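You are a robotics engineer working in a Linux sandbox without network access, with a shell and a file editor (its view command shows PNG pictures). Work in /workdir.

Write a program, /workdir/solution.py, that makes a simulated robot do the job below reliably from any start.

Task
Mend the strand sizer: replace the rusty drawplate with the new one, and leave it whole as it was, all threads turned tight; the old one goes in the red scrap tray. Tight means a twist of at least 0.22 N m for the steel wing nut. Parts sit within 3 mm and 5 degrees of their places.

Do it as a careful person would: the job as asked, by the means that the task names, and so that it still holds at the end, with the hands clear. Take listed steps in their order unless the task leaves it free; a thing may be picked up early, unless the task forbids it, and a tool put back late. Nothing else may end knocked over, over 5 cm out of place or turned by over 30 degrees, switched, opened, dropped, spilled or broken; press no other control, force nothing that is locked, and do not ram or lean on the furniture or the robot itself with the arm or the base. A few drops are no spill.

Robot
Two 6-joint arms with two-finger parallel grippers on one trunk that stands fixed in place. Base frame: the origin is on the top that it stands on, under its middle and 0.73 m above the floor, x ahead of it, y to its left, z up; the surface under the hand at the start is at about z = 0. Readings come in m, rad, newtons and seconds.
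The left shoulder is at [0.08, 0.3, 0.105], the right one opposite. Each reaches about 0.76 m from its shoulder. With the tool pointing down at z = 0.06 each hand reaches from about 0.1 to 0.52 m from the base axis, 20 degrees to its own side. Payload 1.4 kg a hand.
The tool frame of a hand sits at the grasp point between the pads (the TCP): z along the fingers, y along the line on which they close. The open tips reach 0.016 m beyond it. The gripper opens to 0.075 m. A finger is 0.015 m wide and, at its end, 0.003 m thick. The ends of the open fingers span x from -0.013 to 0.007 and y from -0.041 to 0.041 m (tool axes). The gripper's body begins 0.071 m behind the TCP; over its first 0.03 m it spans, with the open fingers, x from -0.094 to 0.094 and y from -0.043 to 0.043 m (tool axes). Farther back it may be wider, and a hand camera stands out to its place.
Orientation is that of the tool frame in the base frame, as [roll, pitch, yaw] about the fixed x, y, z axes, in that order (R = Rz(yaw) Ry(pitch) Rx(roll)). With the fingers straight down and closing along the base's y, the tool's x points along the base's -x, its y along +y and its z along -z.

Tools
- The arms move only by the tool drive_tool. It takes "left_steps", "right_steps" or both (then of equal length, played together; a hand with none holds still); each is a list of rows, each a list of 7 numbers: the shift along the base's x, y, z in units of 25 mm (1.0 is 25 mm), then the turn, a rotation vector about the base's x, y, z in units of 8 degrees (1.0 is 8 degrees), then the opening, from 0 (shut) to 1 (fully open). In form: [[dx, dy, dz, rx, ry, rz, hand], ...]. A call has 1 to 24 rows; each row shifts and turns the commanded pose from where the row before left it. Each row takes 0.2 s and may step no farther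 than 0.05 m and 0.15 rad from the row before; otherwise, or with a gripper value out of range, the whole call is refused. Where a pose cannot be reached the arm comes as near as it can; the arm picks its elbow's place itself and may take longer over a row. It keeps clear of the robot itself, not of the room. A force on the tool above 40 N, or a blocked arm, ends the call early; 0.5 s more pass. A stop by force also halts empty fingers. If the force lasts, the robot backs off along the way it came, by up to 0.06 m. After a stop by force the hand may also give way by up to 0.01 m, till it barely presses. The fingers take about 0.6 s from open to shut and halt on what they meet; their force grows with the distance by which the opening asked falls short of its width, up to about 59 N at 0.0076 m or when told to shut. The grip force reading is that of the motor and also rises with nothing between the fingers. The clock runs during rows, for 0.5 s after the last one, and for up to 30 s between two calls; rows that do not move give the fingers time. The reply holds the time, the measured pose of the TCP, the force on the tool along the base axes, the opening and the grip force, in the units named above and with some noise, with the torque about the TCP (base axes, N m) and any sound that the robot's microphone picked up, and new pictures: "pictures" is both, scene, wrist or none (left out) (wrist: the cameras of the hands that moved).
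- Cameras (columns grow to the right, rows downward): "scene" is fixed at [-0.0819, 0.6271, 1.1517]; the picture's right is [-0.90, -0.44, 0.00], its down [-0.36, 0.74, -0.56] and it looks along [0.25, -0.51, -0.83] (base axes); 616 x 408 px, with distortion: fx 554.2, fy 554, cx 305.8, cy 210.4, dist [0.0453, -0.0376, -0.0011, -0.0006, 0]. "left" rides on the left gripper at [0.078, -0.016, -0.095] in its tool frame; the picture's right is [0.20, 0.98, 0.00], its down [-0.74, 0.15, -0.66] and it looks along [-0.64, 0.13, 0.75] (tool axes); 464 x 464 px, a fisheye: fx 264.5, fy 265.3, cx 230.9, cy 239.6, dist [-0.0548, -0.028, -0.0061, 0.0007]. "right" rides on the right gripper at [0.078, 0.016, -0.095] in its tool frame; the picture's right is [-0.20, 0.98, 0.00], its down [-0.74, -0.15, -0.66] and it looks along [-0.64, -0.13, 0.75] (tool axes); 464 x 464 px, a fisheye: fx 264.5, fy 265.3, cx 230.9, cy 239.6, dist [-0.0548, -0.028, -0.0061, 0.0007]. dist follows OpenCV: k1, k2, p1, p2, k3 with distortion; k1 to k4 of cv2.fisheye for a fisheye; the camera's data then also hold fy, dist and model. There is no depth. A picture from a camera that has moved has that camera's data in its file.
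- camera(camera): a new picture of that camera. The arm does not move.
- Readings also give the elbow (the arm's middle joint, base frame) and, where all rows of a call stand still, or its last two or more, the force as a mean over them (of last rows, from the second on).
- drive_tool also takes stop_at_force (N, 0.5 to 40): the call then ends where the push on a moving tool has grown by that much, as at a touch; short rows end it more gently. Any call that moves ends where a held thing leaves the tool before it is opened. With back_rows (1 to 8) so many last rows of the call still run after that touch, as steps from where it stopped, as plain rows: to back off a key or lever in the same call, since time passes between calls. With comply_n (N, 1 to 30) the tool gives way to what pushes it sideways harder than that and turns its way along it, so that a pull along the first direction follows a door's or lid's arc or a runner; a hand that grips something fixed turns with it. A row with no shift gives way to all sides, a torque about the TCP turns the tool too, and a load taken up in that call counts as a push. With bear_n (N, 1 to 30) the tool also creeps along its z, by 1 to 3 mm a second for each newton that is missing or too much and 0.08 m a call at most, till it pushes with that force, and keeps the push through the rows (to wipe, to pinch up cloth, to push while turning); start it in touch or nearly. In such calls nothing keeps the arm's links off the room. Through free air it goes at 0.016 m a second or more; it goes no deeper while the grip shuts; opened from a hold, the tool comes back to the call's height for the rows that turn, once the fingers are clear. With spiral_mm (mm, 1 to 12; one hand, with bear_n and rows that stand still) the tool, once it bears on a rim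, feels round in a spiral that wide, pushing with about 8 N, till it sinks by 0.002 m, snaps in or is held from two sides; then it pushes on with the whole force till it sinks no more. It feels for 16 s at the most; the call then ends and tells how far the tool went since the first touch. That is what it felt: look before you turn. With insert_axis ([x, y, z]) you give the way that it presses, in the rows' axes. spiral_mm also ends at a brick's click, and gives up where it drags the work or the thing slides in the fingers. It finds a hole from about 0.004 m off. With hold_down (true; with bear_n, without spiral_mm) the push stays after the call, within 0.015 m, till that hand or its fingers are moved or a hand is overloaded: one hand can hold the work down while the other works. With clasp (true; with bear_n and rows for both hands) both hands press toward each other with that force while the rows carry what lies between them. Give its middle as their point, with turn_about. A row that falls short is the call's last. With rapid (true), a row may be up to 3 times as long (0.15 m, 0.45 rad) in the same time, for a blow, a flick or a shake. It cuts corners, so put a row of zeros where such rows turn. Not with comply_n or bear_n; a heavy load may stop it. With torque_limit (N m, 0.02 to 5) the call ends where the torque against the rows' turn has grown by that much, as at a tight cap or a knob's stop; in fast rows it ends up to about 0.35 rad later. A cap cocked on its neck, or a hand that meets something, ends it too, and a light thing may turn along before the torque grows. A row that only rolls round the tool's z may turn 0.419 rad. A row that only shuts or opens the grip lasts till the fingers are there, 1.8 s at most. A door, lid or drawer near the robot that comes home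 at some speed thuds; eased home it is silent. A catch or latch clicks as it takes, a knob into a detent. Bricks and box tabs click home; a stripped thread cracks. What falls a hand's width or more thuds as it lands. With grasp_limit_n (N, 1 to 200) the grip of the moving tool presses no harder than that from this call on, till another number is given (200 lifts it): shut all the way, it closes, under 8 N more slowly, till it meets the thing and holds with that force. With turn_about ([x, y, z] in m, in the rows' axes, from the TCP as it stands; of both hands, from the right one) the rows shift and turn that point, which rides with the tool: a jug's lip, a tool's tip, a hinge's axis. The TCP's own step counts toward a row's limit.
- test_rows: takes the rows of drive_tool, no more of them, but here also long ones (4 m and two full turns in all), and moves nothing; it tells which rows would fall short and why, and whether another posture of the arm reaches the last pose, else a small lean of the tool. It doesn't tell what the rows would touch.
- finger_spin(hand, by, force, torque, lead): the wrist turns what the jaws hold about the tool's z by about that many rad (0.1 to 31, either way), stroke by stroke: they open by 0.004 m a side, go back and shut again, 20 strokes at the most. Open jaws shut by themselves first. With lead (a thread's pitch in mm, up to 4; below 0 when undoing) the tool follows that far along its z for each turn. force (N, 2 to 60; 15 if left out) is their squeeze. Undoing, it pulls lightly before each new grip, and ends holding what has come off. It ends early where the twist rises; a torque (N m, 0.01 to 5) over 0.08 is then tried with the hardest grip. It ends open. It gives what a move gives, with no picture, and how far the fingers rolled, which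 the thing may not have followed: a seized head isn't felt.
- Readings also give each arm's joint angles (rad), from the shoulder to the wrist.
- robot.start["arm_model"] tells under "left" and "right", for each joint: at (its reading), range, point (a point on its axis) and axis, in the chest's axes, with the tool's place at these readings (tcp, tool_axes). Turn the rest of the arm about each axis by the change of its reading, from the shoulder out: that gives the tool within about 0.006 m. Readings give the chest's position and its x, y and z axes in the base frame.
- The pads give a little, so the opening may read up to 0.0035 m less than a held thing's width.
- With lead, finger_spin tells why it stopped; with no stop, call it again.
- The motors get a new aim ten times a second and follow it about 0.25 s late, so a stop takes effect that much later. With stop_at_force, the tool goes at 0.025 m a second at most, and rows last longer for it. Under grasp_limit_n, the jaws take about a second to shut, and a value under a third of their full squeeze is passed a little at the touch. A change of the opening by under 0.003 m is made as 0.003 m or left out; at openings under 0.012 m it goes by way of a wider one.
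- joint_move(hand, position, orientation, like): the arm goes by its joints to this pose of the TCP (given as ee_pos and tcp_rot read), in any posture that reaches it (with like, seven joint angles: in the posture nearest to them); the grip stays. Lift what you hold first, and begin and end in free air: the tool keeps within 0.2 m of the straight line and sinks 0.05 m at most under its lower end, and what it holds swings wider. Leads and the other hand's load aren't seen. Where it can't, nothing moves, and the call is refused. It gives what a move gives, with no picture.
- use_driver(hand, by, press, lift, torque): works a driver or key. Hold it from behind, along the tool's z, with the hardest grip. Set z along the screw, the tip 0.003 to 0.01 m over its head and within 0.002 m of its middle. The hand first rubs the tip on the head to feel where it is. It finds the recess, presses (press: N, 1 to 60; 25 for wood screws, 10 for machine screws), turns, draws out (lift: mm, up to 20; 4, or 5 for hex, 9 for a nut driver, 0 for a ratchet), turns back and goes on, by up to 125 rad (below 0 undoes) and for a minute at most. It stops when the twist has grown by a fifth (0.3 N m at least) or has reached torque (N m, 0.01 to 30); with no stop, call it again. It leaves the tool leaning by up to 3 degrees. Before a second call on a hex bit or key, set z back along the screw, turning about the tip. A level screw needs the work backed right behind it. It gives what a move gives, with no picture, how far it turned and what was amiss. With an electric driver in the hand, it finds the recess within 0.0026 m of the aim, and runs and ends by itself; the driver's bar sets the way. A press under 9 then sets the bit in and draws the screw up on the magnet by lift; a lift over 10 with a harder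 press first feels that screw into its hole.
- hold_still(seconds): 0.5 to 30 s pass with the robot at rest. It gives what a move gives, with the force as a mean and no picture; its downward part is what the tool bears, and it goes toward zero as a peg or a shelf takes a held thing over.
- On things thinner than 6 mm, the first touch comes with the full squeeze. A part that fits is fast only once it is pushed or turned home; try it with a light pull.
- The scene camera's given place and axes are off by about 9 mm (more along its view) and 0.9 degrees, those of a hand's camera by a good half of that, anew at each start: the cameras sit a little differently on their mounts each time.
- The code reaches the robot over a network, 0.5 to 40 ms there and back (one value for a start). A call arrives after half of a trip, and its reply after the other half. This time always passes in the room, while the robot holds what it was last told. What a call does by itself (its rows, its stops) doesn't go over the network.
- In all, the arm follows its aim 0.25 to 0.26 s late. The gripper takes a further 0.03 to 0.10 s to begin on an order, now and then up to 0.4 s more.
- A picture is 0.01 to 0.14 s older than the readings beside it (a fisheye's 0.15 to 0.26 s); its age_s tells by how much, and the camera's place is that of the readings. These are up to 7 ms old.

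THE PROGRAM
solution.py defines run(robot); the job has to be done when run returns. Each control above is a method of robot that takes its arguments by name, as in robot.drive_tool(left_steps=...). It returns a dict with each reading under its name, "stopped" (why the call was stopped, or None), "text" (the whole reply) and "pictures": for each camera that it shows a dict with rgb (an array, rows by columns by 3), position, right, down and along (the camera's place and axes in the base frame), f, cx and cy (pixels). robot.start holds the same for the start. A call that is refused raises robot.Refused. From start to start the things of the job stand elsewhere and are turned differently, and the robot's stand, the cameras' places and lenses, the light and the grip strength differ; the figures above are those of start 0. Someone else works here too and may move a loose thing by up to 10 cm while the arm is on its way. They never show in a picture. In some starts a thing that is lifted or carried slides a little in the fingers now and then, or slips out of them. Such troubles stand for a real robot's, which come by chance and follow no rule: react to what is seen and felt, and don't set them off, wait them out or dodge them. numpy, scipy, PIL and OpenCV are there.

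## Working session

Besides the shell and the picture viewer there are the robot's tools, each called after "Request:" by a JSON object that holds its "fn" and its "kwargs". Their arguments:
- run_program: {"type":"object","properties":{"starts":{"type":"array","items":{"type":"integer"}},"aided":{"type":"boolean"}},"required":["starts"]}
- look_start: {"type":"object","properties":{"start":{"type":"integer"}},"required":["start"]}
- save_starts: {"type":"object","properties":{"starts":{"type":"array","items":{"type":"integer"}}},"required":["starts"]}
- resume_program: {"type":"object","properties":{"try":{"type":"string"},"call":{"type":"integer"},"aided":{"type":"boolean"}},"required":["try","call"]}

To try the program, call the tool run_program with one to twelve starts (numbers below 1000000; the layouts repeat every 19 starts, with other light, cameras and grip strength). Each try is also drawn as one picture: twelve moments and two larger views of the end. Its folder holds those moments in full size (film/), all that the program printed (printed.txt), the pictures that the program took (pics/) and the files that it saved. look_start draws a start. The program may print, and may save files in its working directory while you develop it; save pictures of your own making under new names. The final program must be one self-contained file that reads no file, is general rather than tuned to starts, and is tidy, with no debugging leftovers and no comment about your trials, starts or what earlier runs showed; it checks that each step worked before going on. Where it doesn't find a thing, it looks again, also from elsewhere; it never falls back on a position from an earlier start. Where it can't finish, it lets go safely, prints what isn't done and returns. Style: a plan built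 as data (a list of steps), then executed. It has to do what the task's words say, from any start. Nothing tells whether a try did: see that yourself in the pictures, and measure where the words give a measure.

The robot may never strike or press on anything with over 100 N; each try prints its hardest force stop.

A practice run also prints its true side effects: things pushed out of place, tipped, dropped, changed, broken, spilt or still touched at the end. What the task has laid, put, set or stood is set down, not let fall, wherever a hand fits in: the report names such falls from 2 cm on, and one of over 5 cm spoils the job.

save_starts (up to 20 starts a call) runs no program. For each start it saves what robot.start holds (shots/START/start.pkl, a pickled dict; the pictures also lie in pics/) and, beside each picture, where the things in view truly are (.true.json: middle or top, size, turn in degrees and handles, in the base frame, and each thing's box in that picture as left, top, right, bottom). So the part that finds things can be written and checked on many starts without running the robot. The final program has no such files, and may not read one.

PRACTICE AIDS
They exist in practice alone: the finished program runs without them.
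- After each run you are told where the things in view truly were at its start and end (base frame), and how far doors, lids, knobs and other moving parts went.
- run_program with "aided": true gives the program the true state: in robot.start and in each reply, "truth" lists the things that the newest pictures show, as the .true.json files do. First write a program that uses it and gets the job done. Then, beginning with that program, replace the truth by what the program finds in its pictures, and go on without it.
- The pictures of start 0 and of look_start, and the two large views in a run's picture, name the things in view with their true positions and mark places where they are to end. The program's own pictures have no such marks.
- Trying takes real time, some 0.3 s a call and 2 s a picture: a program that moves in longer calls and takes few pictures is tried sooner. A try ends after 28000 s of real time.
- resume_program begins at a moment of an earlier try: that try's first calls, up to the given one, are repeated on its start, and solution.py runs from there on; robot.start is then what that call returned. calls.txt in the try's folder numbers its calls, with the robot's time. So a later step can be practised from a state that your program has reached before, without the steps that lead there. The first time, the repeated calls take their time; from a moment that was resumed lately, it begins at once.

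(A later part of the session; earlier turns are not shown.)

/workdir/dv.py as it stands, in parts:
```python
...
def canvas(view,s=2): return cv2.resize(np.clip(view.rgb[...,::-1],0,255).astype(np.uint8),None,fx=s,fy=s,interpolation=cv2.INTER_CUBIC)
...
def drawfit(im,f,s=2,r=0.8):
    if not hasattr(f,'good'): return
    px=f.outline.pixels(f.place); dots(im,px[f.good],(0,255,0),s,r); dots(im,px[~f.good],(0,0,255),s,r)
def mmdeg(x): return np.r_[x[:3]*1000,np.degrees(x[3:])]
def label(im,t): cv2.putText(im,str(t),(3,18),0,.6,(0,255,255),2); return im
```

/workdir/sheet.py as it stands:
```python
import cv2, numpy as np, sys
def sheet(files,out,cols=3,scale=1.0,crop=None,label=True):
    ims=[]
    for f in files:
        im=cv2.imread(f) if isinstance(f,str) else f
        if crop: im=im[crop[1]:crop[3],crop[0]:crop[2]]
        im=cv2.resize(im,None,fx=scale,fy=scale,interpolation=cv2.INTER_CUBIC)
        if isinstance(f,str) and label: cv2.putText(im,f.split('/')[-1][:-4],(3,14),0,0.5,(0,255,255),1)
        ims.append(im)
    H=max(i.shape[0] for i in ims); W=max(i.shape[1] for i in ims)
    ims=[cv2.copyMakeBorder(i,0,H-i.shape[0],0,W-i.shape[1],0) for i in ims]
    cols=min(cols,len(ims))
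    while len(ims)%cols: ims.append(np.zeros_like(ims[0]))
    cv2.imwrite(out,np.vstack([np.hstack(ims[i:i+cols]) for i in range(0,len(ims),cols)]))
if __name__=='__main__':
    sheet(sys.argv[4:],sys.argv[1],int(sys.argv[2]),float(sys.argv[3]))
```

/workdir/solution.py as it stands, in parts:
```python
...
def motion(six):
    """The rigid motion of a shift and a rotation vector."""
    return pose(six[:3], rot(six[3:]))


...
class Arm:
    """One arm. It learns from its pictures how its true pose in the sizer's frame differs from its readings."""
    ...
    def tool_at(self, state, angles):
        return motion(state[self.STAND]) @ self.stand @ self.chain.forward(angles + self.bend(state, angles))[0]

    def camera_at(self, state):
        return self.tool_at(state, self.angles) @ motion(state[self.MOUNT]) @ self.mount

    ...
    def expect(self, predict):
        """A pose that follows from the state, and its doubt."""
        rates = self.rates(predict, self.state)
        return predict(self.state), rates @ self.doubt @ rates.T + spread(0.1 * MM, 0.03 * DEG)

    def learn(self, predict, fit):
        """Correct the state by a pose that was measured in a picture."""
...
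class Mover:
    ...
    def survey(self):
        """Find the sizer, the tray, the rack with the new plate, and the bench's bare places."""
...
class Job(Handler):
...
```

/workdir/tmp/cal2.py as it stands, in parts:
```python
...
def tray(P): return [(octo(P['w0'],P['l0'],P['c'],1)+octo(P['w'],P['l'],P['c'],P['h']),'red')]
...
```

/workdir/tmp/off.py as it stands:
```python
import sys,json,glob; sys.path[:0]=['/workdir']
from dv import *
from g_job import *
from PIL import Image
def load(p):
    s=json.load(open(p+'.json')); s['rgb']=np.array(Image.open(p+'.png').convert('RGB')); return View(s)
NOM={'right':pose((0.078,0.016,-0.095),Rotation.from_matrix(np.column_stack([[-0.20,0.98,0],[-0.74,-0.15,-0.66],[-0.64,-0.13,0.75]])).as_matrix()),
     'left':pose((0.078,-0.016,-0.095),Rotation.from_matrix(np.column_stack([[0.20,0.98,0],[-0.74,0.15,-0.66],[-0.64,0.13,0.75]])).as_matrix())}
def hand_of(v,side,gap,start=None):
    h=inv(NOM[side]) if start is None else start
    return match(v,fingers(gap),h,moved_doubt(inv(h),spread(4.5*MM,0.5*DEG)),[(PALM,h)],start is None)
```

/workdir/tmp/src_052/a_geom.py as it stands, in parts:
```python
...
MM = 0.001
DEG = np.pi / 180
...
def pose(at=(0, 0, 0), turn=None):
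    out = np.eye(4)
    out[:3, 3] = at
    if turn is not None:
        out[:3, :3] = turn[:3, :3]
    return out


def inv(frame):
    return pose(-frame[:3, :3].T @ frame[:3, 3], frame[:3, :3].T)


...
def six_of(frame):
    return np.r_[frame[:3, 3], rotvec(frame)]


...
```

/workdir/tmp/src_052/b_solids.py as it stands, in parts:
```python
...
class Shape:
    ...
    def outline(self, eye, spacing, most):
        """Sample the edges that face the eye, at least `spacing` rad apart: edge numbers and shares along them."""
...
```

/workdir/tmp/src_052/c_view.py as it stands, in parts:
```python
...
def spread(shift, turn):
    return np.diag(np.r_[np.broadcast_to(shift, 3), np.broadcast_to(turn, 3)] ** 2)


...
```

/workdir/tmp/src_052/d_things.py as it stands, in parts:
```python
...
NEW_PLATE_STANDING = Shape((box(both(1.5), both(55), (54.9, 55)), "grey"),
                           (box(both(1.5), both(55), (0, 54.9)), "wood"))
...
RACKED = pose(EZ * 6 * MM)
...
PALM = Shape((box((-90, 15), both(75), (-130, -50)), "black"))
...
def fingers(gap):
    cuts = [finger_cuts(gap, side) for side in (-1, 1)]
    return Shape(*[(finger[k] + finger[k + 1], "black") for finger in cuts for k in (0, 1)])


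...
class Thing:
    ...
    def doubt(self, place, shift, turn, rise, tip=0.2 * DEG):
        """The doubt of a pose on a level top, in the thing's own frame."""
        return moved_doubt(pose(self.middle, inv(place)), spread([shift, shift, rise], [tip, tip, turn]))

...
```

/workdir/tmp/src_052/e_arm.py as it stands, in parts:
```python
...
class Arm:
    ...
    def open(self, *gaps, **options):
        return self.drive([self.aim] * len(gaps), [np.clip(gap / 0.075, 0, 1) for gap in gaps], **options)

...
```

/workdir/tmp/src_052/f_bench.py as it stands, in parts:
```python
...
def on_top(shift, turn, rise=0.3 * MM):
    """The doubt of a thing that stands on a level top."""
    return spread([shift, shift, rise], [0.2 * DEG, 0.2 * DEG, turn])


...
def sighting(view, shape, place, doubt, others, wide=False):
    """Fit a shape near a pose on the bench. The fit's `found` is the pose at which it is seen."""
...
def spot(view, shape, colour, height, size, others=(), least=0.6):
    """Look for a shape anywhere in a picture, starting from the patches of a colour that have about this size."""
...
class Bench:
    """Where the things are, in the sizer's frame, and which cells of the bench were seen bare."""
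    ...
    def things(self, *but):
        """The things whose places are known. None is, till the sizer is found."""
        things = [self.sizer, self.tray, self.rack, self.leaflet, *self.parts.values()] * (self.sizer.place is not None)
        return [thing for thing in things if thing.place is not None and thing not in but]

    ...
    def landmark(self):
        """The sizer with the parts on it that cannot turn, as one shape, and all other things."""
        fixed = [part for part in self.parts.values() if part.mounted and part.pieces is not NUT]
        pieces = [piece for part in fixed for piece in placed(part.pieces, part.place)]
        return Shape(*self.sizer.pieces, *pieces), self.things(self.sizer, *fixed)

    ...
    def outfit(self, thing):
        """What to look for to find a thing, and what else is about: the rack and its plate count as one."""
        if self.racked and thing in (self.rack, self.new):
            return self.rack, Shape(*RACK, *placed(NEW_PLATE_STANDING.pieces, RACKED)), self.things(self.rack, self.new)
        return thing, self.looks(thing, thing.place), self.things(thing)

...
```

View /workdir/tmp/s275_rack2.png

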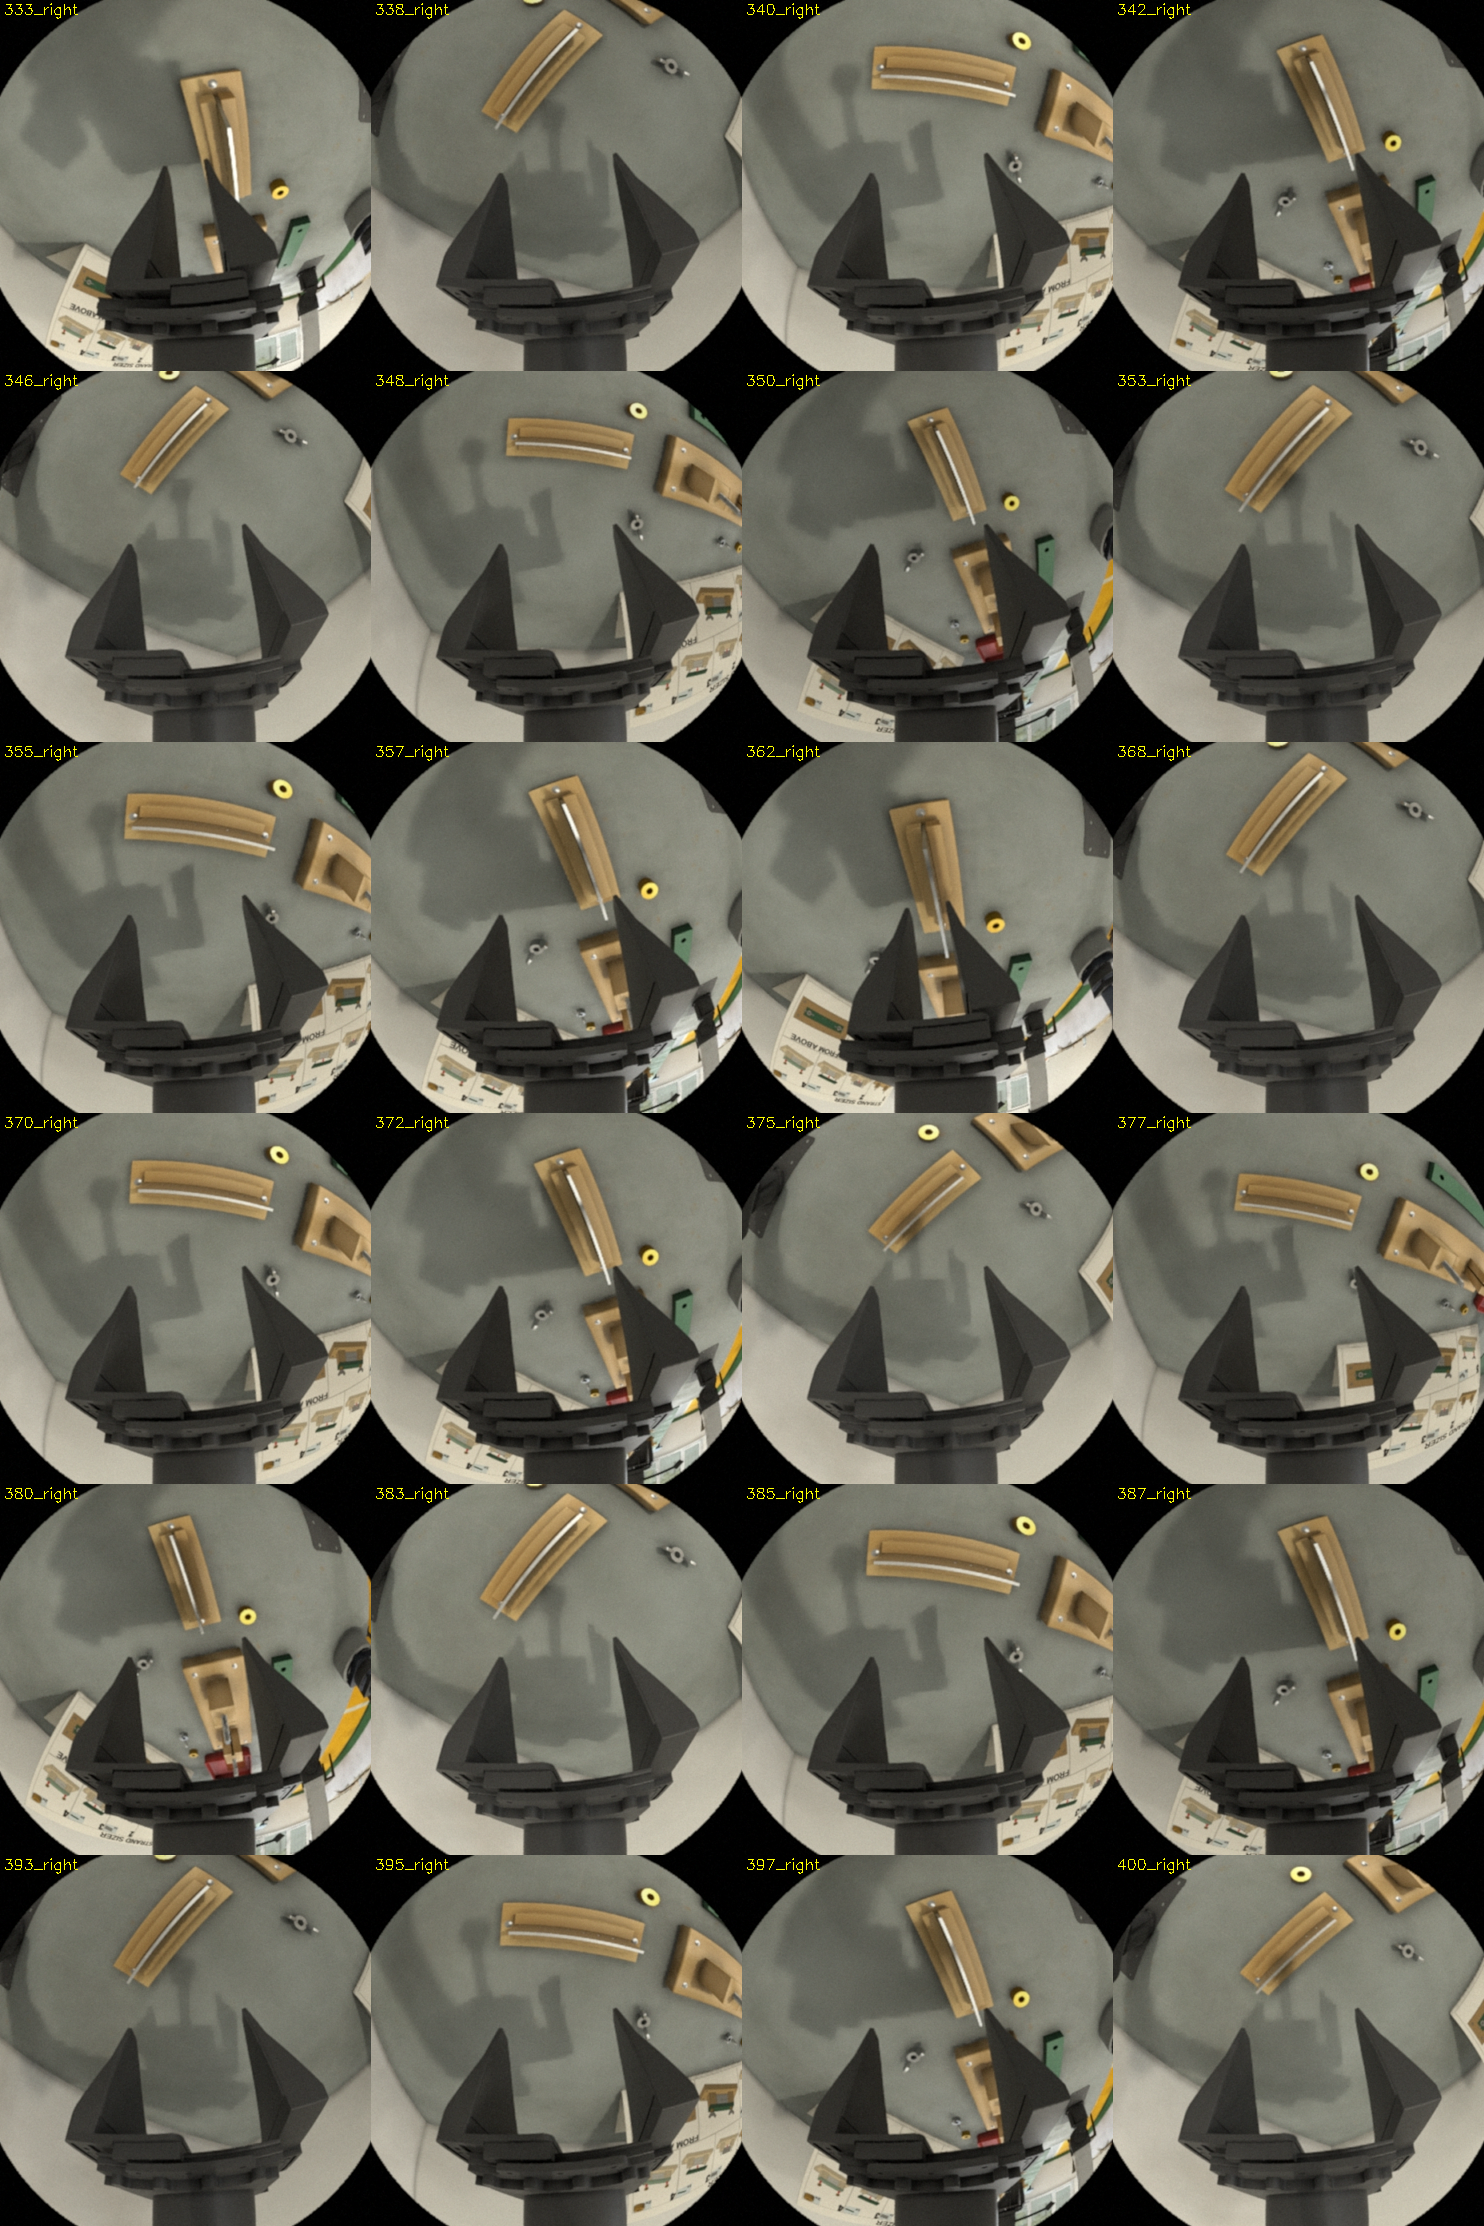

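```bash
cd /workdir && export OMP_NUM_THREADS=1 OPENBLAS_NUM_THREADS=1 && ls runs/052_start275/pics | grep png | head -14 | tr '\n' ' '; ls shots | tr '\n' ' ' | cut -c1-300; echo; python3 - <<'E'
import json,glob
for f in glob.glob('shots/9/pics/*scene.true.json')+glob.glob('shots/9/*scene.true.json'):
    d=json.load(open(f)); 
    for t in (d if isinstance(d,list) else d.get('things',d)):
        print(str(t)[:200])
E
cat src/e_arm.py
```

```text
000_left.png 000_right.png 000_scene.png 006_scene.png 010_left.png 014_left.png 018_left.png 025_right.png 027_right.png 031_right.png 036_right.png 040_right.png 107_right.png 111_right.png 0 1 10 11 12 13 14 15 16 17 18 2 3 4 5 6 7 8 9 

{'name': 'new drawplate', 'centre': [0.28, -0.19, 0.034], 'size': [0.11, 0.003, 0.055], 'yaw': -90.0, 'tilt': 0, 'foot_top_z': [0.006, 0.061], 'box': [367, 178, 431, 197]}
{'name': 'green clamp bar', 'centre': [0.28, 0.06, 0.088], 'size': [0.184, 0.034, 0.016], 'yaw': -90.0, 'tilt': 0, 'foot_top_z': [0.08, 0.096], 'box': [208, 189, 316, 231]}
{'name': 'brass collar', 'centre': [0.28, 0.134, 0.103], 'size': [0.021, 0.022, 0.014], 'yaw': -90.0, 'tilt': 0, 'foot_top_z': [0.096, 0.11], 'box': [212, 210, 226, 224]}
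{'name': 'brass collar', 'centre': [0.28, -0.014, 0.103], 'size': [0.021, 0.022, 0.014], 'yaw': -90.0, 'tilt': 0, 'foot_top_z': [0.096, 0.11], 'box': [298, 195, 311, 206]}
{'name': 'steel wing nut', 'centre': [0.28, 0.134, 0.122], 'size': [0.049, 0.019, 0.023], 'yaw': -90.0, 'tilt': 0, 'foot_top_z': [0.11, 0.133], 'box': [202, 210, 232, 222]}
{'name': 'steel wing nut', 'centre': [0.28, -0.014, 0.122], 'size': [0.049, 0.019, 0.023], 'yaw': -90.0, 'tilt': 0, 'foot_top_z': [0.11, 0.133], 'box': [289, 192, 319, 204]}
{'name': 'sizer scrap', 'top': [0.3, 0.32, 0.004], 'size': [0.164, 0.114], 'yaw': -90.0}
{'name': 'red scrap tray', 'centre': [0.3, 0.32, 0.015], 'size': [0.17, 0.12, 0.03], 'yaw': -90.0, 'tilt': 0, 'foot_top_z': [0.0, 0.03], 'box': [74, 195, 177, 274]}
{'name': 'leaflet', 'centre': [0.565, 0.17, 0.133], 'size': [0.42, 0.193, 0.265], 'yaw': -74.0, 'tilt': 0, 'foot_top_z': [0.0, 0.265], 'box': [-1, -3, 300, 183]}
from d_things import *  # dev


# ---------------------------------------------------------------- the arms

MOST_ROLL = 150 * DEG


class Trouble(Exception):
    """A step did not come out as it should."""


class OutOfReach(Trouble):
    """An arm fell short of a pose, so as not to meet the robot."""


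class Chain:
    """The joints of one arm, as the robot describes them."""

    USED = [0, 1, 3, 4, 5, 6]

    def __init__(self, model, chest):
        self.zero, self.range = (np.array(model[key])[self.USED] for key in ("at", "range"))
        self.points = carry(chest, np.array(model["point"])[self.USED])
        self.axes = unit(np.array(model["axis"])[self.USED] @ chest[:3, :3].T)
        self.tool = chest @ pose(model["tcp"], Rotation.from_matrix(np.transpose(model["tool_axes"])).as_matrix())

    def forward(self, angles):
        """The tool's pose, and how it moves with each joint."""
        frame, axes, points = np.eye(4), [], []
        for turn, axis, point in zip(rot(self.axes * (angles - self.zero)[:, None]), self.axes, self.points):
            axes.append(frame[:3, :3] @ axis)
            points.append(carry(frame, point))
            frame = frame @ pose(point - turn @ point, turn)
        frame = frame @ self.tool
        return frame, np.hstack([np.cross(axes, frame[:3, 3] - points), axes]).T

    def inverse(self, goal, angles):
        for _ in range(40):
            frame, rates = self.forward(angles)
            miss = np.r_[goal[:3, 3] - frame[:3, 3], rotvec(goal[:3, :3] @ frame[:3, :3].T)]
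            if abs(miss).max() < 2e-5:
                return angles
            step = np.linalg.solve(rates.T @ rates + 1e-6 * np.eye(6), rates.T @ miss)
            angles = angles + step * min(1, 0.4 / abs(step).max())
        return None

    def leeway(self, angles):
        return min((angles - self.range[:, 0]).min(), (self.range[:, 1] - angles).min())


class Arm:
    """One arm. It learns from its pictures how its true pose in the sizer's frame differs from its readings."""

    STAND, OFFSET, SAG, MOUNT, PLAY = slice(0, 6), slice(6, 12), slice(12, 15), slice(15, 21), slice(21, 27)
    PLAY_SIZE = np.array([0.15, 0.12, 0.2, 0.3, 0.3, 0.3]) * DEG

    def __init__(self, robot, side):
        start = robot.start
        self.robot, self.side, self.stand = robot, side, pose()
        self.chain = Chain(start["arm_model"][side], pose(start["chest position"], np.transpose(start["chest axes"])))
        self.state = np.zeros(27)
        self.state[self.SAG] = 0.0, 0.09, 0.0
        self.doubt = np.diag(np.r_[np.zeros(6), np.full(6, 2 * DEG), np.full(3, 0.05), np.full(3, 4.5 * MM),
                                   np.full(3, 0.35 * DEG), self.PLAY_SIZE] ** 2)
        self.angles = np.array(start[side + "_joint angles"])[Chain.USED]
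        self.take(start)
        self.aim, self.grip = self.reading, 1.0
        self.load, self.grasp, self.held, self.resting, self.missed = None, None, None, False, []
        self.mount = inv(self.reading) @ View(start["pictures"][side]).read

    # ---- where the hand is

    def anchor(self, sizer, doubt):
        """From now on, reckon in the frame of the sizer, which has about this pose in the base frame."""
        self.stand = inv(sizer)
        self.doubt[self.STAND, self.STAND] = doubt

    def take(self, reply):
        """Note the readings of a reply."""
        side = self.side
        self.reply = reply
        self.reading = pose(reply[side + "_ee_pos"], Rotation.from_euler("xyz", reply[side + "_tcp_rot"]).as_matrix())
        self.gap = reply[side + "_finger_gap"]
        self.force = self.stand[:3, :3] @ reply[side + "_wrist_force"]
        self.torque = self.stand[:3, :3] @ reply[side + "_ft_torque"]
        rough = np.array(reply[side + "_joint angles"])[Chain.USED]
        exact = self.chain.inverse(self.reading, rough)
        angles = rough if exact is None else exact
        kept = np.ones(27)
        kept[self.PLAY] = np.exp(-abs(angles - self.angles) / 0.25 - 0.02)
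        self.state, self.doubt = kept * self.state, np.outer(kept, kept) * self.doubt
        self.doubt[self.PLAY, self.PLAY] += np.diag((1 - kept[self.PLAY] ** 2) * self.PLAY_SIZE ** 2)
        self.angles = angles

    def bend(self, state, angles):
        """How far the joints truly are from their readings."""
        levers = -self.chain.forward(angles)[1][2, 1:4]
        return state[self.OFFSET] + state[self.PLAY] + np.r_[0, state[self.SAG] * (levers - 0.15), 0, 0]

    def tool_at(self, state, angles):
        return motion(state[self.STAND]) @ self.stand @ self.chain.forward(angles + self.bend(state, angles))[0]

    def camera_at(self, state):
        return self.tool_at(state, self.angles) @ motion(state[self.MOUNT]) @ self.mount

    def hand_at(self, state):
        """The tool's pose in the camera's frame."""
        return inv(motion(state[self.MOUNT]) @ self.mount)

    tool = property(lambda self: self.tool_at(self.state, self.angles))
    camera = property(lambda self: self.camera_at(self.state))
    hand = property(lambda self: self.hand_at(self.state))
    shoulder = property(lambda self: carry(motion(self.state[self.STAND]) @ self.stand, self.chain.points[0]))

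    def rates(self, predict, state):
        back = inv(predict(state))
        return np.column_stack([six_of(back @ predict(state + d)) for d in np.eye(27) * 1e-5]) / 1e-5

    def expect(self, predict):
        """A pose that follows from the state, and its doubt."""
        rates = self.rates(predict, self.state)
        return predict(self.state), rates @ self.doubt @ rates.T + spread(0.1 * MM, 0.03 * DEG)

    def learn(self, predict, fit):
        """Correct the state by a pose that was measured in a picture."""
        noise = np.linalg.inv(fit.info + np.linalg.inv(spread(0.1, 1.0))) + spread(0.1 * MM, 0.03 * DEG)
        state = self.state
        for _ in range(3):
            rates = self.rates(predict, state)
            gain = self.doubt @ rates.T @ np.linalg.inv(rates @ self.doubt @ rates.T + noise)
            state = self.state + gain @ (six_of(inv(predict(state)) @ fit.place) + rates @ (state - self.state))
        doubt = self.doubt - gain @ rates @ self.doubt
        self.state, self.doubt = state, (doubt + doubt.T) / 2

    # ---- moving

    def azimuth(self, point):
        return heading(np.asarray(point) - self.shoulder)

    def polar(self, tool):
        """A tool pose as azimuth and radius round the shoulder, roll, and the two parts of its lean."""
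        azimuth, lean = self.azimuth(tool[:3, 3]), np.cross(-EZ, tool[:3, 2])
        lean = unit(lean) * slant(tool)
        roll = wrap(heading(rot(-lean) @ -tool[:3, 0]) - azimuth)
        return np.array([azimuth, np.linalg.norm((tool[:3, 3] - self.shoulder)[:2]), roll, *lean[:2]])

    def at_polar(self, height, azimuth, radius, roll=0.0, *lean):
        at = np.r_[self.shoulder[:2] + radius * np.array([np.cos(azimuth), np.sin(azimuth)]), height]
        return pose(at, rot([*(lean or (0, 0)), 0]) @ downward(at, azimuth + roll)[:3, :3])

    def drawn_in(self, height, azimuth, roll):
        """A pose close to the shoulder; azimuth and roll count toward the robot's middle."""
        inward = 1 if self.side == "right" else -1
        return self.at_polar(height, heading(self.stand[:3, 0]) + inward * azimuth, 0.2, inward * roll)

    def solve(self, goal):
        """The joint readings at which the tool truly has this pose, and how far they and the true angles go too near
        the joints' ends."""
        azimuth, _, roll = self.polar(goal)[:3]
        seed = np.array([(azimuth - heading(self.stand[:3, 0])) * np.sign(self.chain.axes[0, 2]), 0.1, 1.7, 1.2,
                         np.pi / 2, roll * np.sign(self.chain.axes[5, 2])])
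        true = self.chain.inverse(inv(motion(self.state[self.STAND]) @ self.stand) @ goal, seed)
        if true is None:
            return None, 1.0
        angles = true - self.bend(self.state, true - self.bend(self.state, true))
        return angles, max(0.02 - self.chain.leeway(angles), -self.chain.leeway(true))

    def eased(self, goal):
        """A pose, leaning outward no more than it takes to reach it, and the joint readings for it."""
        lean, (outward, radius, roll) = 0.0, self.polar(goal)[:3]
        while lean < 70 * DEG and abs(roll) < MOST_ROLL and radius < 0.6:
            leaning = pose(goal[:3, 3], tilt(lean, outward) @ goal[:3, :3])
            angles, lack = self.solve(leaning)
            if lack <= 0:
                return leaning, angles
            lean += min(0.45 * lack + 0.1 * DEG, 6 * DEG)
        raise Trouble(f"the {self.side} arm does not reach a pose")

    def strain(self, goal):
        """The lean that the arm would have to add to reach a pose. It counts more if the wrist is rolled near its
        end, or if the arm has fallen short of a pose close by."""
        try:
            leaning, angles = self.eased(goal)
        except Trouble:
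            return np.inf
        lean = np.linalg.norm(rotvec(leaning @ inv(goal)))
        rolled = max(0, abs(angles[5]) + 0.15 - self.chain.range[5, 1])
        offs = [apart(pose([*goal[:2, 3], miss[2, 3]], goal), miss, 0.08) for miss in self.missed]
        return lean + 0.3 * rolled + sum(max(0, 1 - off / 0.06) for off in offs) if lean < 30 * DEG else np.inf

    def aim_for(self, goal):
        return self.chain.forward(self.eased(goal)[1])[0]

    def rows(self, aims, grips):
        """The rows that lead on through these commanded poses, and the command at their end."""
        rows, at = [], self.aim
        for aim, grip in zip(aims, grips):
            step = np.r_[aim[:3, 3] - at[:3, 3], rotvec(aim @ inv(at))].round(4)  # the robot takes no finer steps
            at = pose(at[:3, 3] + step[:3], rot(step[3:]) @ at[:3, :3])
            rows.append([*(step[:3] / 0.025), *(step[3:] / (8 * DEG)), float(grip)])
        return rows, at

    def trial(self, tools):
        """What the robot says of a way through these poses, taken a little closer to it. Nothing moves."""
        ends = [np.r_[tool[2, 3], self.polar(tool)] for tool in (self.tool, tools[0])]
        way = [self.at_polar(*station) for station in np.linspace(*ends, 5)[1:-1]]
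        way = [tool for tool in way if self.strain(tool) < np.inf] + tools[::1 + len(tools) // 20]
        aims = [self.aim_for(shifted(tool, -3 * MM * self.stand[:3, 0])) for tool in way]
        return self.robot.test_rows(**{self.side + "_steps": self.rows(aims, [self.grip] * len(aims))[0]})["text"]

    def drive(self, aims, grips=None, **options):
        """Play commanded poses, one a row. Tells why the call stopped, or None."""
        grips = grips or [self.grip] * len(aims)
        for first in range(0, len(aims), 24):
            rows, at = self.rows(aims[first:first + 24], grips[first:])
            self.take(self.robot.drive_tool(**{self.side + "_steps": rows}, **options))
            stopped, short = self.reply["stopped"], "out of reach" in self.reply["text"]
            self.grip, self.aim = rows[-1][6], self.reading if stopped or short else at
            if self.load and self.gap < max(self.grasp.width - 5.5 * MM, 0.7 * MM):
                lost, self.load = self.load, None
                lost.fell, lost.last_place = True, self.tool @ self.held
                raise Trouble(f"the {lost.name} has slipped out of the fingers")
            if stopped:
                return stopped
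            if short:
                self.missed.append(self.tool @ inv(self.reading) @ aims[-1])
                raise OutOfReach(f"the {self.side} arm would meet the robot")
        return None

    @staticmethod
    def line(start, end, stride):
        """Commanded poses on the straight way between two. A mere roll may go in longer rows."""
        shift, turn = end[:3, 3] - start[:3, 3], rotvec(end @ inv(start))
        way, angle = np.linalg.norm(shift), np.linalg.norm(turn)
        off_axis = np.linalg.norm(np.cross(turn, start[:3, 2]))
        count = min(max(way / stride, angle / 0.145), max(way / (1.3 * MM), angle / 0.41, off_axis / (2 * DEG)))
        count = max(1, int(np.ceil(count)))
        return [pose(start[:3, 3] + shift * t, rot(turn * t) @ start[:3, :3]) for t in np.arange(1, count + 1) / count]

    def way(self, start, goals, stride=0.035):
        aims = [start]
        for goal in goals:
            aims += self.line(aims[-1], self.aim_for(goal), stride)
        return aims[1:]

    def move(self, *goals, stride=0.035, **options):
        return self.drive(self.way(self.aim, goals, stride), **options)

    def creep(self, goal, stride=0.01, **options):
        """A short move that allows for how far the soft joints now trail their command."""
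        lag = (self.aim[:3, 3] - self.reading[:3, 3]).clip(-3 * MM, 3 * MM)
        twist = rotvec(self.aim @ inv(self.reading)).clip(-DEG, DEG)
        aim = self.aim_for(goal)
        return self.drive(self.line(self.aim, pose(aim[:3, 3] + lag, rot(twist) @ aim[:3, :3]), stride), **options)

    def arrive(self):
        """In free air the tool ends close to its command. If not, it is held up, or a stop has changed the command."""
        astray = apart(self.aim, self.reading, 0.1)
        held_up = astray > 8 * MM and np.linalg.norm(self.force) > 4
        if held_up:
            self.relax()
        if astray > 5 * MM:
            self.aim = self.reading
        self.unhindered(held_up and "something holds it up")

    def settle(self, goal, within=0.7 * MM):
        """Correct the tool's pose till it is close to a goal, or bears on something."""
        before = self.force
        for _ in range(5):
            if apart(self.eased(goal)[0], self.tool, 0.06) < within or np.linalg.norm(self.force - before) > 9:
                return
            self.unhindered(self.creep(goal))

    def unhindered(self, stopped):
        if stopped:
            raise Trouble(f"the {self.side} arm was stopped: {stopped}")

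    def relax(self):
        """Take the command back to where the tool is, so that it presses on nothing."""
        self.drive(self.line(self.aim, self.reading, 0.01))

    def open(self, *gaps, **options):
        return self.drive([self.aim] * len(gaps), [np.clip(gap / 0.075, 0, 1) for gap in gaps], **options)

    def picture(self):
        return View(self.robot.camera(camera=self.side)["pictures"][self.side])
```

```bash
cd /workdir && export OMP_NUM_THREADS=1 OPENBLAS_NUM_THREADS=1 && cat > tmp/q275.py <<'E'
from off import *
R='runs/052_start275/pics/'
b=Bench(); b.sizer.place=pose(); b.rack.place=pose((0,-0.25,0)); b.new.place=b.rack.place@RACKED
ims=[]
h=hand_of(load(R+'027_right'),'right',0.075).place
shape,others=b.landmark()
for n in ('025','027','031','036'):
    v=load(R+n+'_right'); v.pose=pose((-0.28,-0.06,0))@v.read; v.doubt=spread(10*MM,3*DEG)
    v.blinds=[(fingers(.075),h),(PALM,h)]
    f=sighting(v,shape,pose(),spread(0.5*MM,.2*DEG),others,True)
    im=canvas(v,2);drawfit(im,f)
    print(n,'sizer',round(f.match,2),round(f.firm,2),f.count,mmdeg(six_of(f.found)))
    if f.match>.6 and f.count>80:
        v.pose=inv(f.place); v.doubt=spread(2*MM,0.5*DEG)
    th,sh,ot=b.outfit(b.rack)
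    g=spot(v,sh,'wood',0.6*b.rack.size[2],np.sort(b.rack.size[:2]),ot,0.4)
    if g: print('   rack',round(g.match,2),round(g.firm,2),g.count,mmdeg(six_of(g.found)));drawfit(im,g)
    ims.append(label(im,n))
cv2.imwrite('tmp/sh.jpg',cv2.resize(np.vstack([np.hstack(ims[:2]),np.hstack(ims[2:])]),None,fx=.7,fy=.7,interpolation=cv2.INTER_AREA))
E
cd tmp && cd .. && timeout 200 python3 tmp/q275.py; ls runs/052_start275/pics | grep right.png | awk -F_ '$1>=200 && $1<=335' | tr '\n' ' '
```

```text
025 sizer 0.63 0.52 243 [-5.64  3.88 -3.03  1.82  1.71 -1.33]
   rack 0.87 0.87 410 [   0.16 -250.9     1.85    0.07   -0.02    0.24]
027 sizer 0.8 0.71 356 [ 8.07  2.55 -2.51  1.66  1.56 -3.85]
   rack 0.87 0.81 371 [  -0.22 -251.25    2.07   -0.01    0.06    0.6 ]
031 sizer 0.87 0.72 292 [ 5.1   4.6   0.11  1.97  2.43 -2.29]
   rack 0.76 0.74 400 [  -1.31 -250.64    1.46   -0.05   -0.28   -0.33]
036 sizer 0.82 0.62 372 [-6.29  2.95 -4.86  1.16  2.15 -2.12]
   rack 0.54 0.45 58 [-359.33  212.46    3.14    0.22    0.09    5.69]
231_right.png 234_right.png 238_right.png 242_right.png 251_right.png 253_right.png 255_right.png 259_right.png 263_right.png 267_right.png 333_right.png 
```

```bash
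cd /workdir && export OMP_NUM_THREADS=1 OPENBLAS_NUM_THREADS=1 && cat > tmp/q275b.py <<'E'
from off import *
R='runs/052_start275/pics/'
b=Bench(); b.sizer.place=pose(); b.rack.place=pose((0,-0.25,0)); b.new.place=b.rack.place@RACKED
for p in b.parts.values():
    if p is not b.new: p.place=None; p.mounted=False
ims=[]
h=hand_of(load(R+'027_right'),'right',0.075).place
shape,others=b.landmark()
for n,gap in (('333',.024),('362',.024),('416',.024),('446',.024),('499',.024),('503',.024)):
    v=load(R+n+'_right'); v.pose=pose((-0.28,-0.06,0))@v.read; v.doubt=spread(10*MM,3*DEG)
    v.blinds=[(fingers(gap),h),(PALM,h)]
    im=canvas(v,2)
    th,sh,ot=b.outfit(b.rack)
    g=sighting(v,sh,b.rack.place,on_top(8*MM,6*DEG,3*MM),ot,True)
    print(n,'rack',round(g.match,2),round(g.firm,2),g.count,'read-frame',mmdeg(six_of(g.found)),'tool in rack',(inv(g.place)@h)[:3,3]/MM, 'read tool', (v.read@h)[:3,3]/MM);drawfit(im,g)
    v.pose=b.rack.place@inv(g.place); v.doubt=spread(1*MM,.3*DEG)
    f=sighting(v,shape,pose(),spread(0.5*MM,.2*DEG),others,False);drawfit(im,f)
    print('   sizer',round(f.match,2),round(f.firm,2),f.count,len(f.outline.points),mmdeg(six_of(f.found)))
    for wide in (False,True):
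        d=b.new.doubt(b.new.place,*((8 * MM, 6 * DEG, 3 * MM) if wide else (2 * MM, 2 * DEG, MM)))
        f=sighting(v,NEW_PLATE_STANDING,b.new.place,d,b.things(b.new),wide)
        print('   plate alone',wide,round(f.match,2),round(f.firm,2),f.count,mmdeg(six_of(f.found)))
    ims.append(label(im,n))
cv2.imwrite('tmp/sh.jpg',cv2.resize(np.vstack([np.hstack(ims[:3]),np.hstack(ims[3:])]),None,fx=.6,fy=.6,interpolation=cv2.INTER_AREA))
E
timeout 200 python3 tmp/q275b.py; timeout 120 python3 sheet.py tmp/s275_c.png 5 0.65 $(for n in 231 234 238 242 251 253 255 259 263 267; do echo runs/052_start275/pics/${n}_right.png; done)
```

```text
333 rack 0.86 0.03 414 read-frame [  -3.42 -244.38   -4.      1.68    1.21   -2.19] tool in rack [ 31.64 -33.56  78.61] read tool [ 308.51 -221.44   72.91]
   sizer 0.91 0.89 20 22 [ 0.39 -0.47 -1.1  -0.1  -0.02 -0.03]
   plate alone False 1.0 0.97 184 [  -0.   -250.62    5.9    -0.01   -0.01    0.01]
   plate alone True 1.0 0.97 184 [   0.04 -252.1     7.76   -0.23    0.18    0.05]
362 rack 0.82 0.47 516 read-frame [  -4.73 -245.73   -4.7     1.41    1.28   -2.35] tool in rack [  5.66 -18.93  89.8 ] read tool [ 282.1  -207.11   84.46]
   sizer 0.12 0.0 20 35 [ 0.    0.12  0.22  0.02 -0.    0.  ]
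   plate alone False 0.79 0.08 267 [   0.02 -249.83    5.92    0.01   -0.01   -0.06]
   plate alone True 0.9 0.04 218 [  17.35 -275.19    0.4    -0.18   -0.02    0.01]
416 rack 0.86 0.68 562 read-frame [  -5.66 -244.44   -4.98    1.57    1.52   -2.05] tool in rack [ 2.34 -4.43 89.98] read tool [ 278.87 -191.46   84.74]
   sizer 0.47 0.26 45 63 [ 0.18  0.17  0.2   0.02 -0.02  0.  ]
   plate alone False 0.83 0.88 293 [   0.   -250.41    5.9     0.04    0.01   -0.02]
   plate alone True 0.89 0.18 231 [  15.24 -275.01    0.18   -0.2     0.03   -0.06]
446 rack 0.87 0.46 505 read-frame [  -4.87 -244.11   -3.93    1.63    1.39   -2.06] tool in rack [  3.01 -18.7   90.92] read tool [ 279.61 -205.52   86.32]
   sizer 0.41 0.33 44 59 [ 0.27 -0.    0.06  0.01 -0.   -0.03]
   plate alone False 0.82 0.06 261 [   0.03 -249.83    5.78    0.     -0.     -0.04]
   plate alone True 0.84 0.05 198 [  16.89 -278.09   -1.59   -0.28   -0.03   -0.03]
499 rack 0.92 0.9 632 read-frame [  -6.46 -247.19   -6.22    1.3     1.37   -2.25] tool in rack [-1.28 -0.81 89.48] read tool [ 274.33 -190.02   83.22]
   sizer 0.47 0.0 28 38 [ 0.    0.13  0.22  0.02 -0.    0.  ]
   plate alone False 0.87 0.87 321 [  -0.01 -250.21    5.97    0.04    0.01    0.03]
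   plate alone True 0.99 0.87 211 [  15.14 -270.85    4.73   -0.09   -0.04   -0.13]
503 rack 0.9 0.85 530 read-frame [  -6.54 -247.88   -7.14    1.51    1.38   -2.1 ] tool in rack [-0.71  1.03 57.87] read tool [ 274.16 -188.38   50.74]
   sizer 0.0 0.0 0 0 [ 0.  0. -0.  0.  0.  0.]
   plate alone False 0.85 0.9 317 [   0.08 -249.89    5.32   -0.01    0.02    0.07]
   plate alone True 0.62 0.68 197 [  12.65 -270.42    3.08   -0.1    -0.02   -0.15]
```

```bash
cd /workdir && cat build.py; cat ed.py; grep -n "# dev" src/*.py | cut -c1-120
```

```text
"""concatenate src/*.py into solution.py"""
import glob,sys
HEAD=open('src/head.txt').read()
parts=[]
for f in sorted(glob.glob('src/[a-z]_*.py')):
    parts.append(''.join(l for l in open(f) if not l.rstrip().endswith('# dev')).strip('\n')+'\n')
open(sys.argv[1] if len(sys.argv)>1 else 'solution.py','w').write(HEAD+'\n'+'\n\n'.join(parts))
def sub(p,a,b):
    p=p if '/' in p or p.endswith('.py') else {'a':'src/a_geom.py','b':'src/b_solids.py','c':'src/c_view.py','d':'src/d_things.py','e':'src/e_arm.py','f':'src/f_bench.py','g':'src/g_job.py'}[p]
    s=open(p).read();assert s.count(a)==1,(p,s.count(a),a);open(p,'w').write(s.replace(a,b))
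def cut(p,a,b,new):
    """replace from marker a up to (not including) marker b"""
    p=p if '/' in p or p.endswith('.py') else {'a':'src/a_geom.py','b':'src/b_solids.py','c':'src/c_view.py','d':'src/d_things.py','e':'src/e_arm.py','f':'src/f_bench.py','g':'src/g_job.py'}[p]
    s=open(p).read();assert s.count(a)==1,(p,s.count(a),a);i=s.index(a);j=s.index(b,i+1) if b else len(s);open(p,'w').write(s[:i]+new+s[j:])
src/b_solids.py:1:from a_geom import *  # dev
src/c_view.py:1:from b_solids import *  # dev
src/c_view.py:178:        self.good = good  # dev
src/d_things.py:1:from c_view import *  # dev
src/e_arm.py:1:from d_things import *  # dev
src/f_bench.py:1:from e_arm import *  # dev
src/f_bench.py:160:            view.located = located  # dev
src/f_bench.py:176:            view.felt = fit is not None and (slid or np.linalg.norm((fit.place - seen)[:3, 3]) < 1.6 
src/f_bench.py:198:        view.felt = (0 if just_gripped else still.count, [fit.count for fit in fits])  # dev
src/f_bench.py:371:            print('      guess', round(score, 2), np.round([(fit.match, fit.firm, fit.count) for fit 
src/f_bench.py:375:        self.last = best, found  # dev
src/f_bench.py:387:        print('      lopsided', lopsided)  # dev
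src/f_bench.py:389:DEBUG = False  # dev
src/g_job.py:1:from f_bench import *  # dev
src/g_job.py:799:            print('   tz', arm.torque[2], np.degrees(arm.polar(arm.tool)[2]))  # dev
src/g_job.py:844:                import traceback; traceback.print_exc() if not isinstance(trouble, Trouble) else 0  # d
```

```bash
cd /workdir && cat > tmp/diag_tail.py <<'E'


_locate = Bench.locate
def locate(self, arm, view):
    shape, others = self.landmark()
    before = view.pose
    unsure = np.trace(view.doubt[:3, :3]) > (4 * MM) ** 2
    view.angles, view.arm = arm.angles, arm
    for wide in (True,) if unsure else (False, True):
        fit = sighting(view, shape, pose(), spread(0.5 * MM, 0.2 * DEG), others, wide)
        located = fit.match > 0.6 and fit.count > 80
        print(arm.side, "locate", wide, located, round(fit.match, 2), round(fit.firm, 2), fit.count, len(fit.outline.points),
              (six_of(fit.found) * np.r_[[1000] * 3, [57.3] * 3]).round(1))
        if located:
            arm.learn(lambda state: inv(arm.camera_at(state)), fit)
            view.pose, view.doubt = arm.expect(arm.camera_at)
        if located or len(fit.outline.points) < 100:
            return
Bench.locate = locate

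_find = Bench.find
def find(self, views, thing):
    t, shape, others = self.outfit(thing)
    height, size = 0.6 * t.size[2], np.sort(t.size[:2])
    for view in views:
        fit = spot(view, shape, t.colour, height, size, others, 0.4)
        if fit:
            late = view.arm.tool_at(view.arm.state, view.angles) @ motion(view.arm.state[Arm.MOUNT]) @ view.arm.mount
            print("  ", t.name, view.arm.side, round(fit.match, 2), round(fit.firm, 2), fit.count, (fit.found[:3, 3] / MM).round(1),
                  "late", ((late @ fit.place)[:3, 3] / MM).round(1), "doubt", (np.sqrt(np.trace(view.doubt[:3, :3])) / MM).round(1))
        else:
            print("  ", t.name, "-")
    return _find(self, views, thing)
Bench.find = find


def run(robot):
    job = Job(robot)
    job.survey()
    print("rack", (job.bench.rack.place[:3, 3] / MM).round(1), "tray", (job.bench.tray.place[:3, 3] / MM).round(1))
E
cat tmp/solution_052.py tmp/diag_tail.py > solution.py
```

```text
(no output)
```

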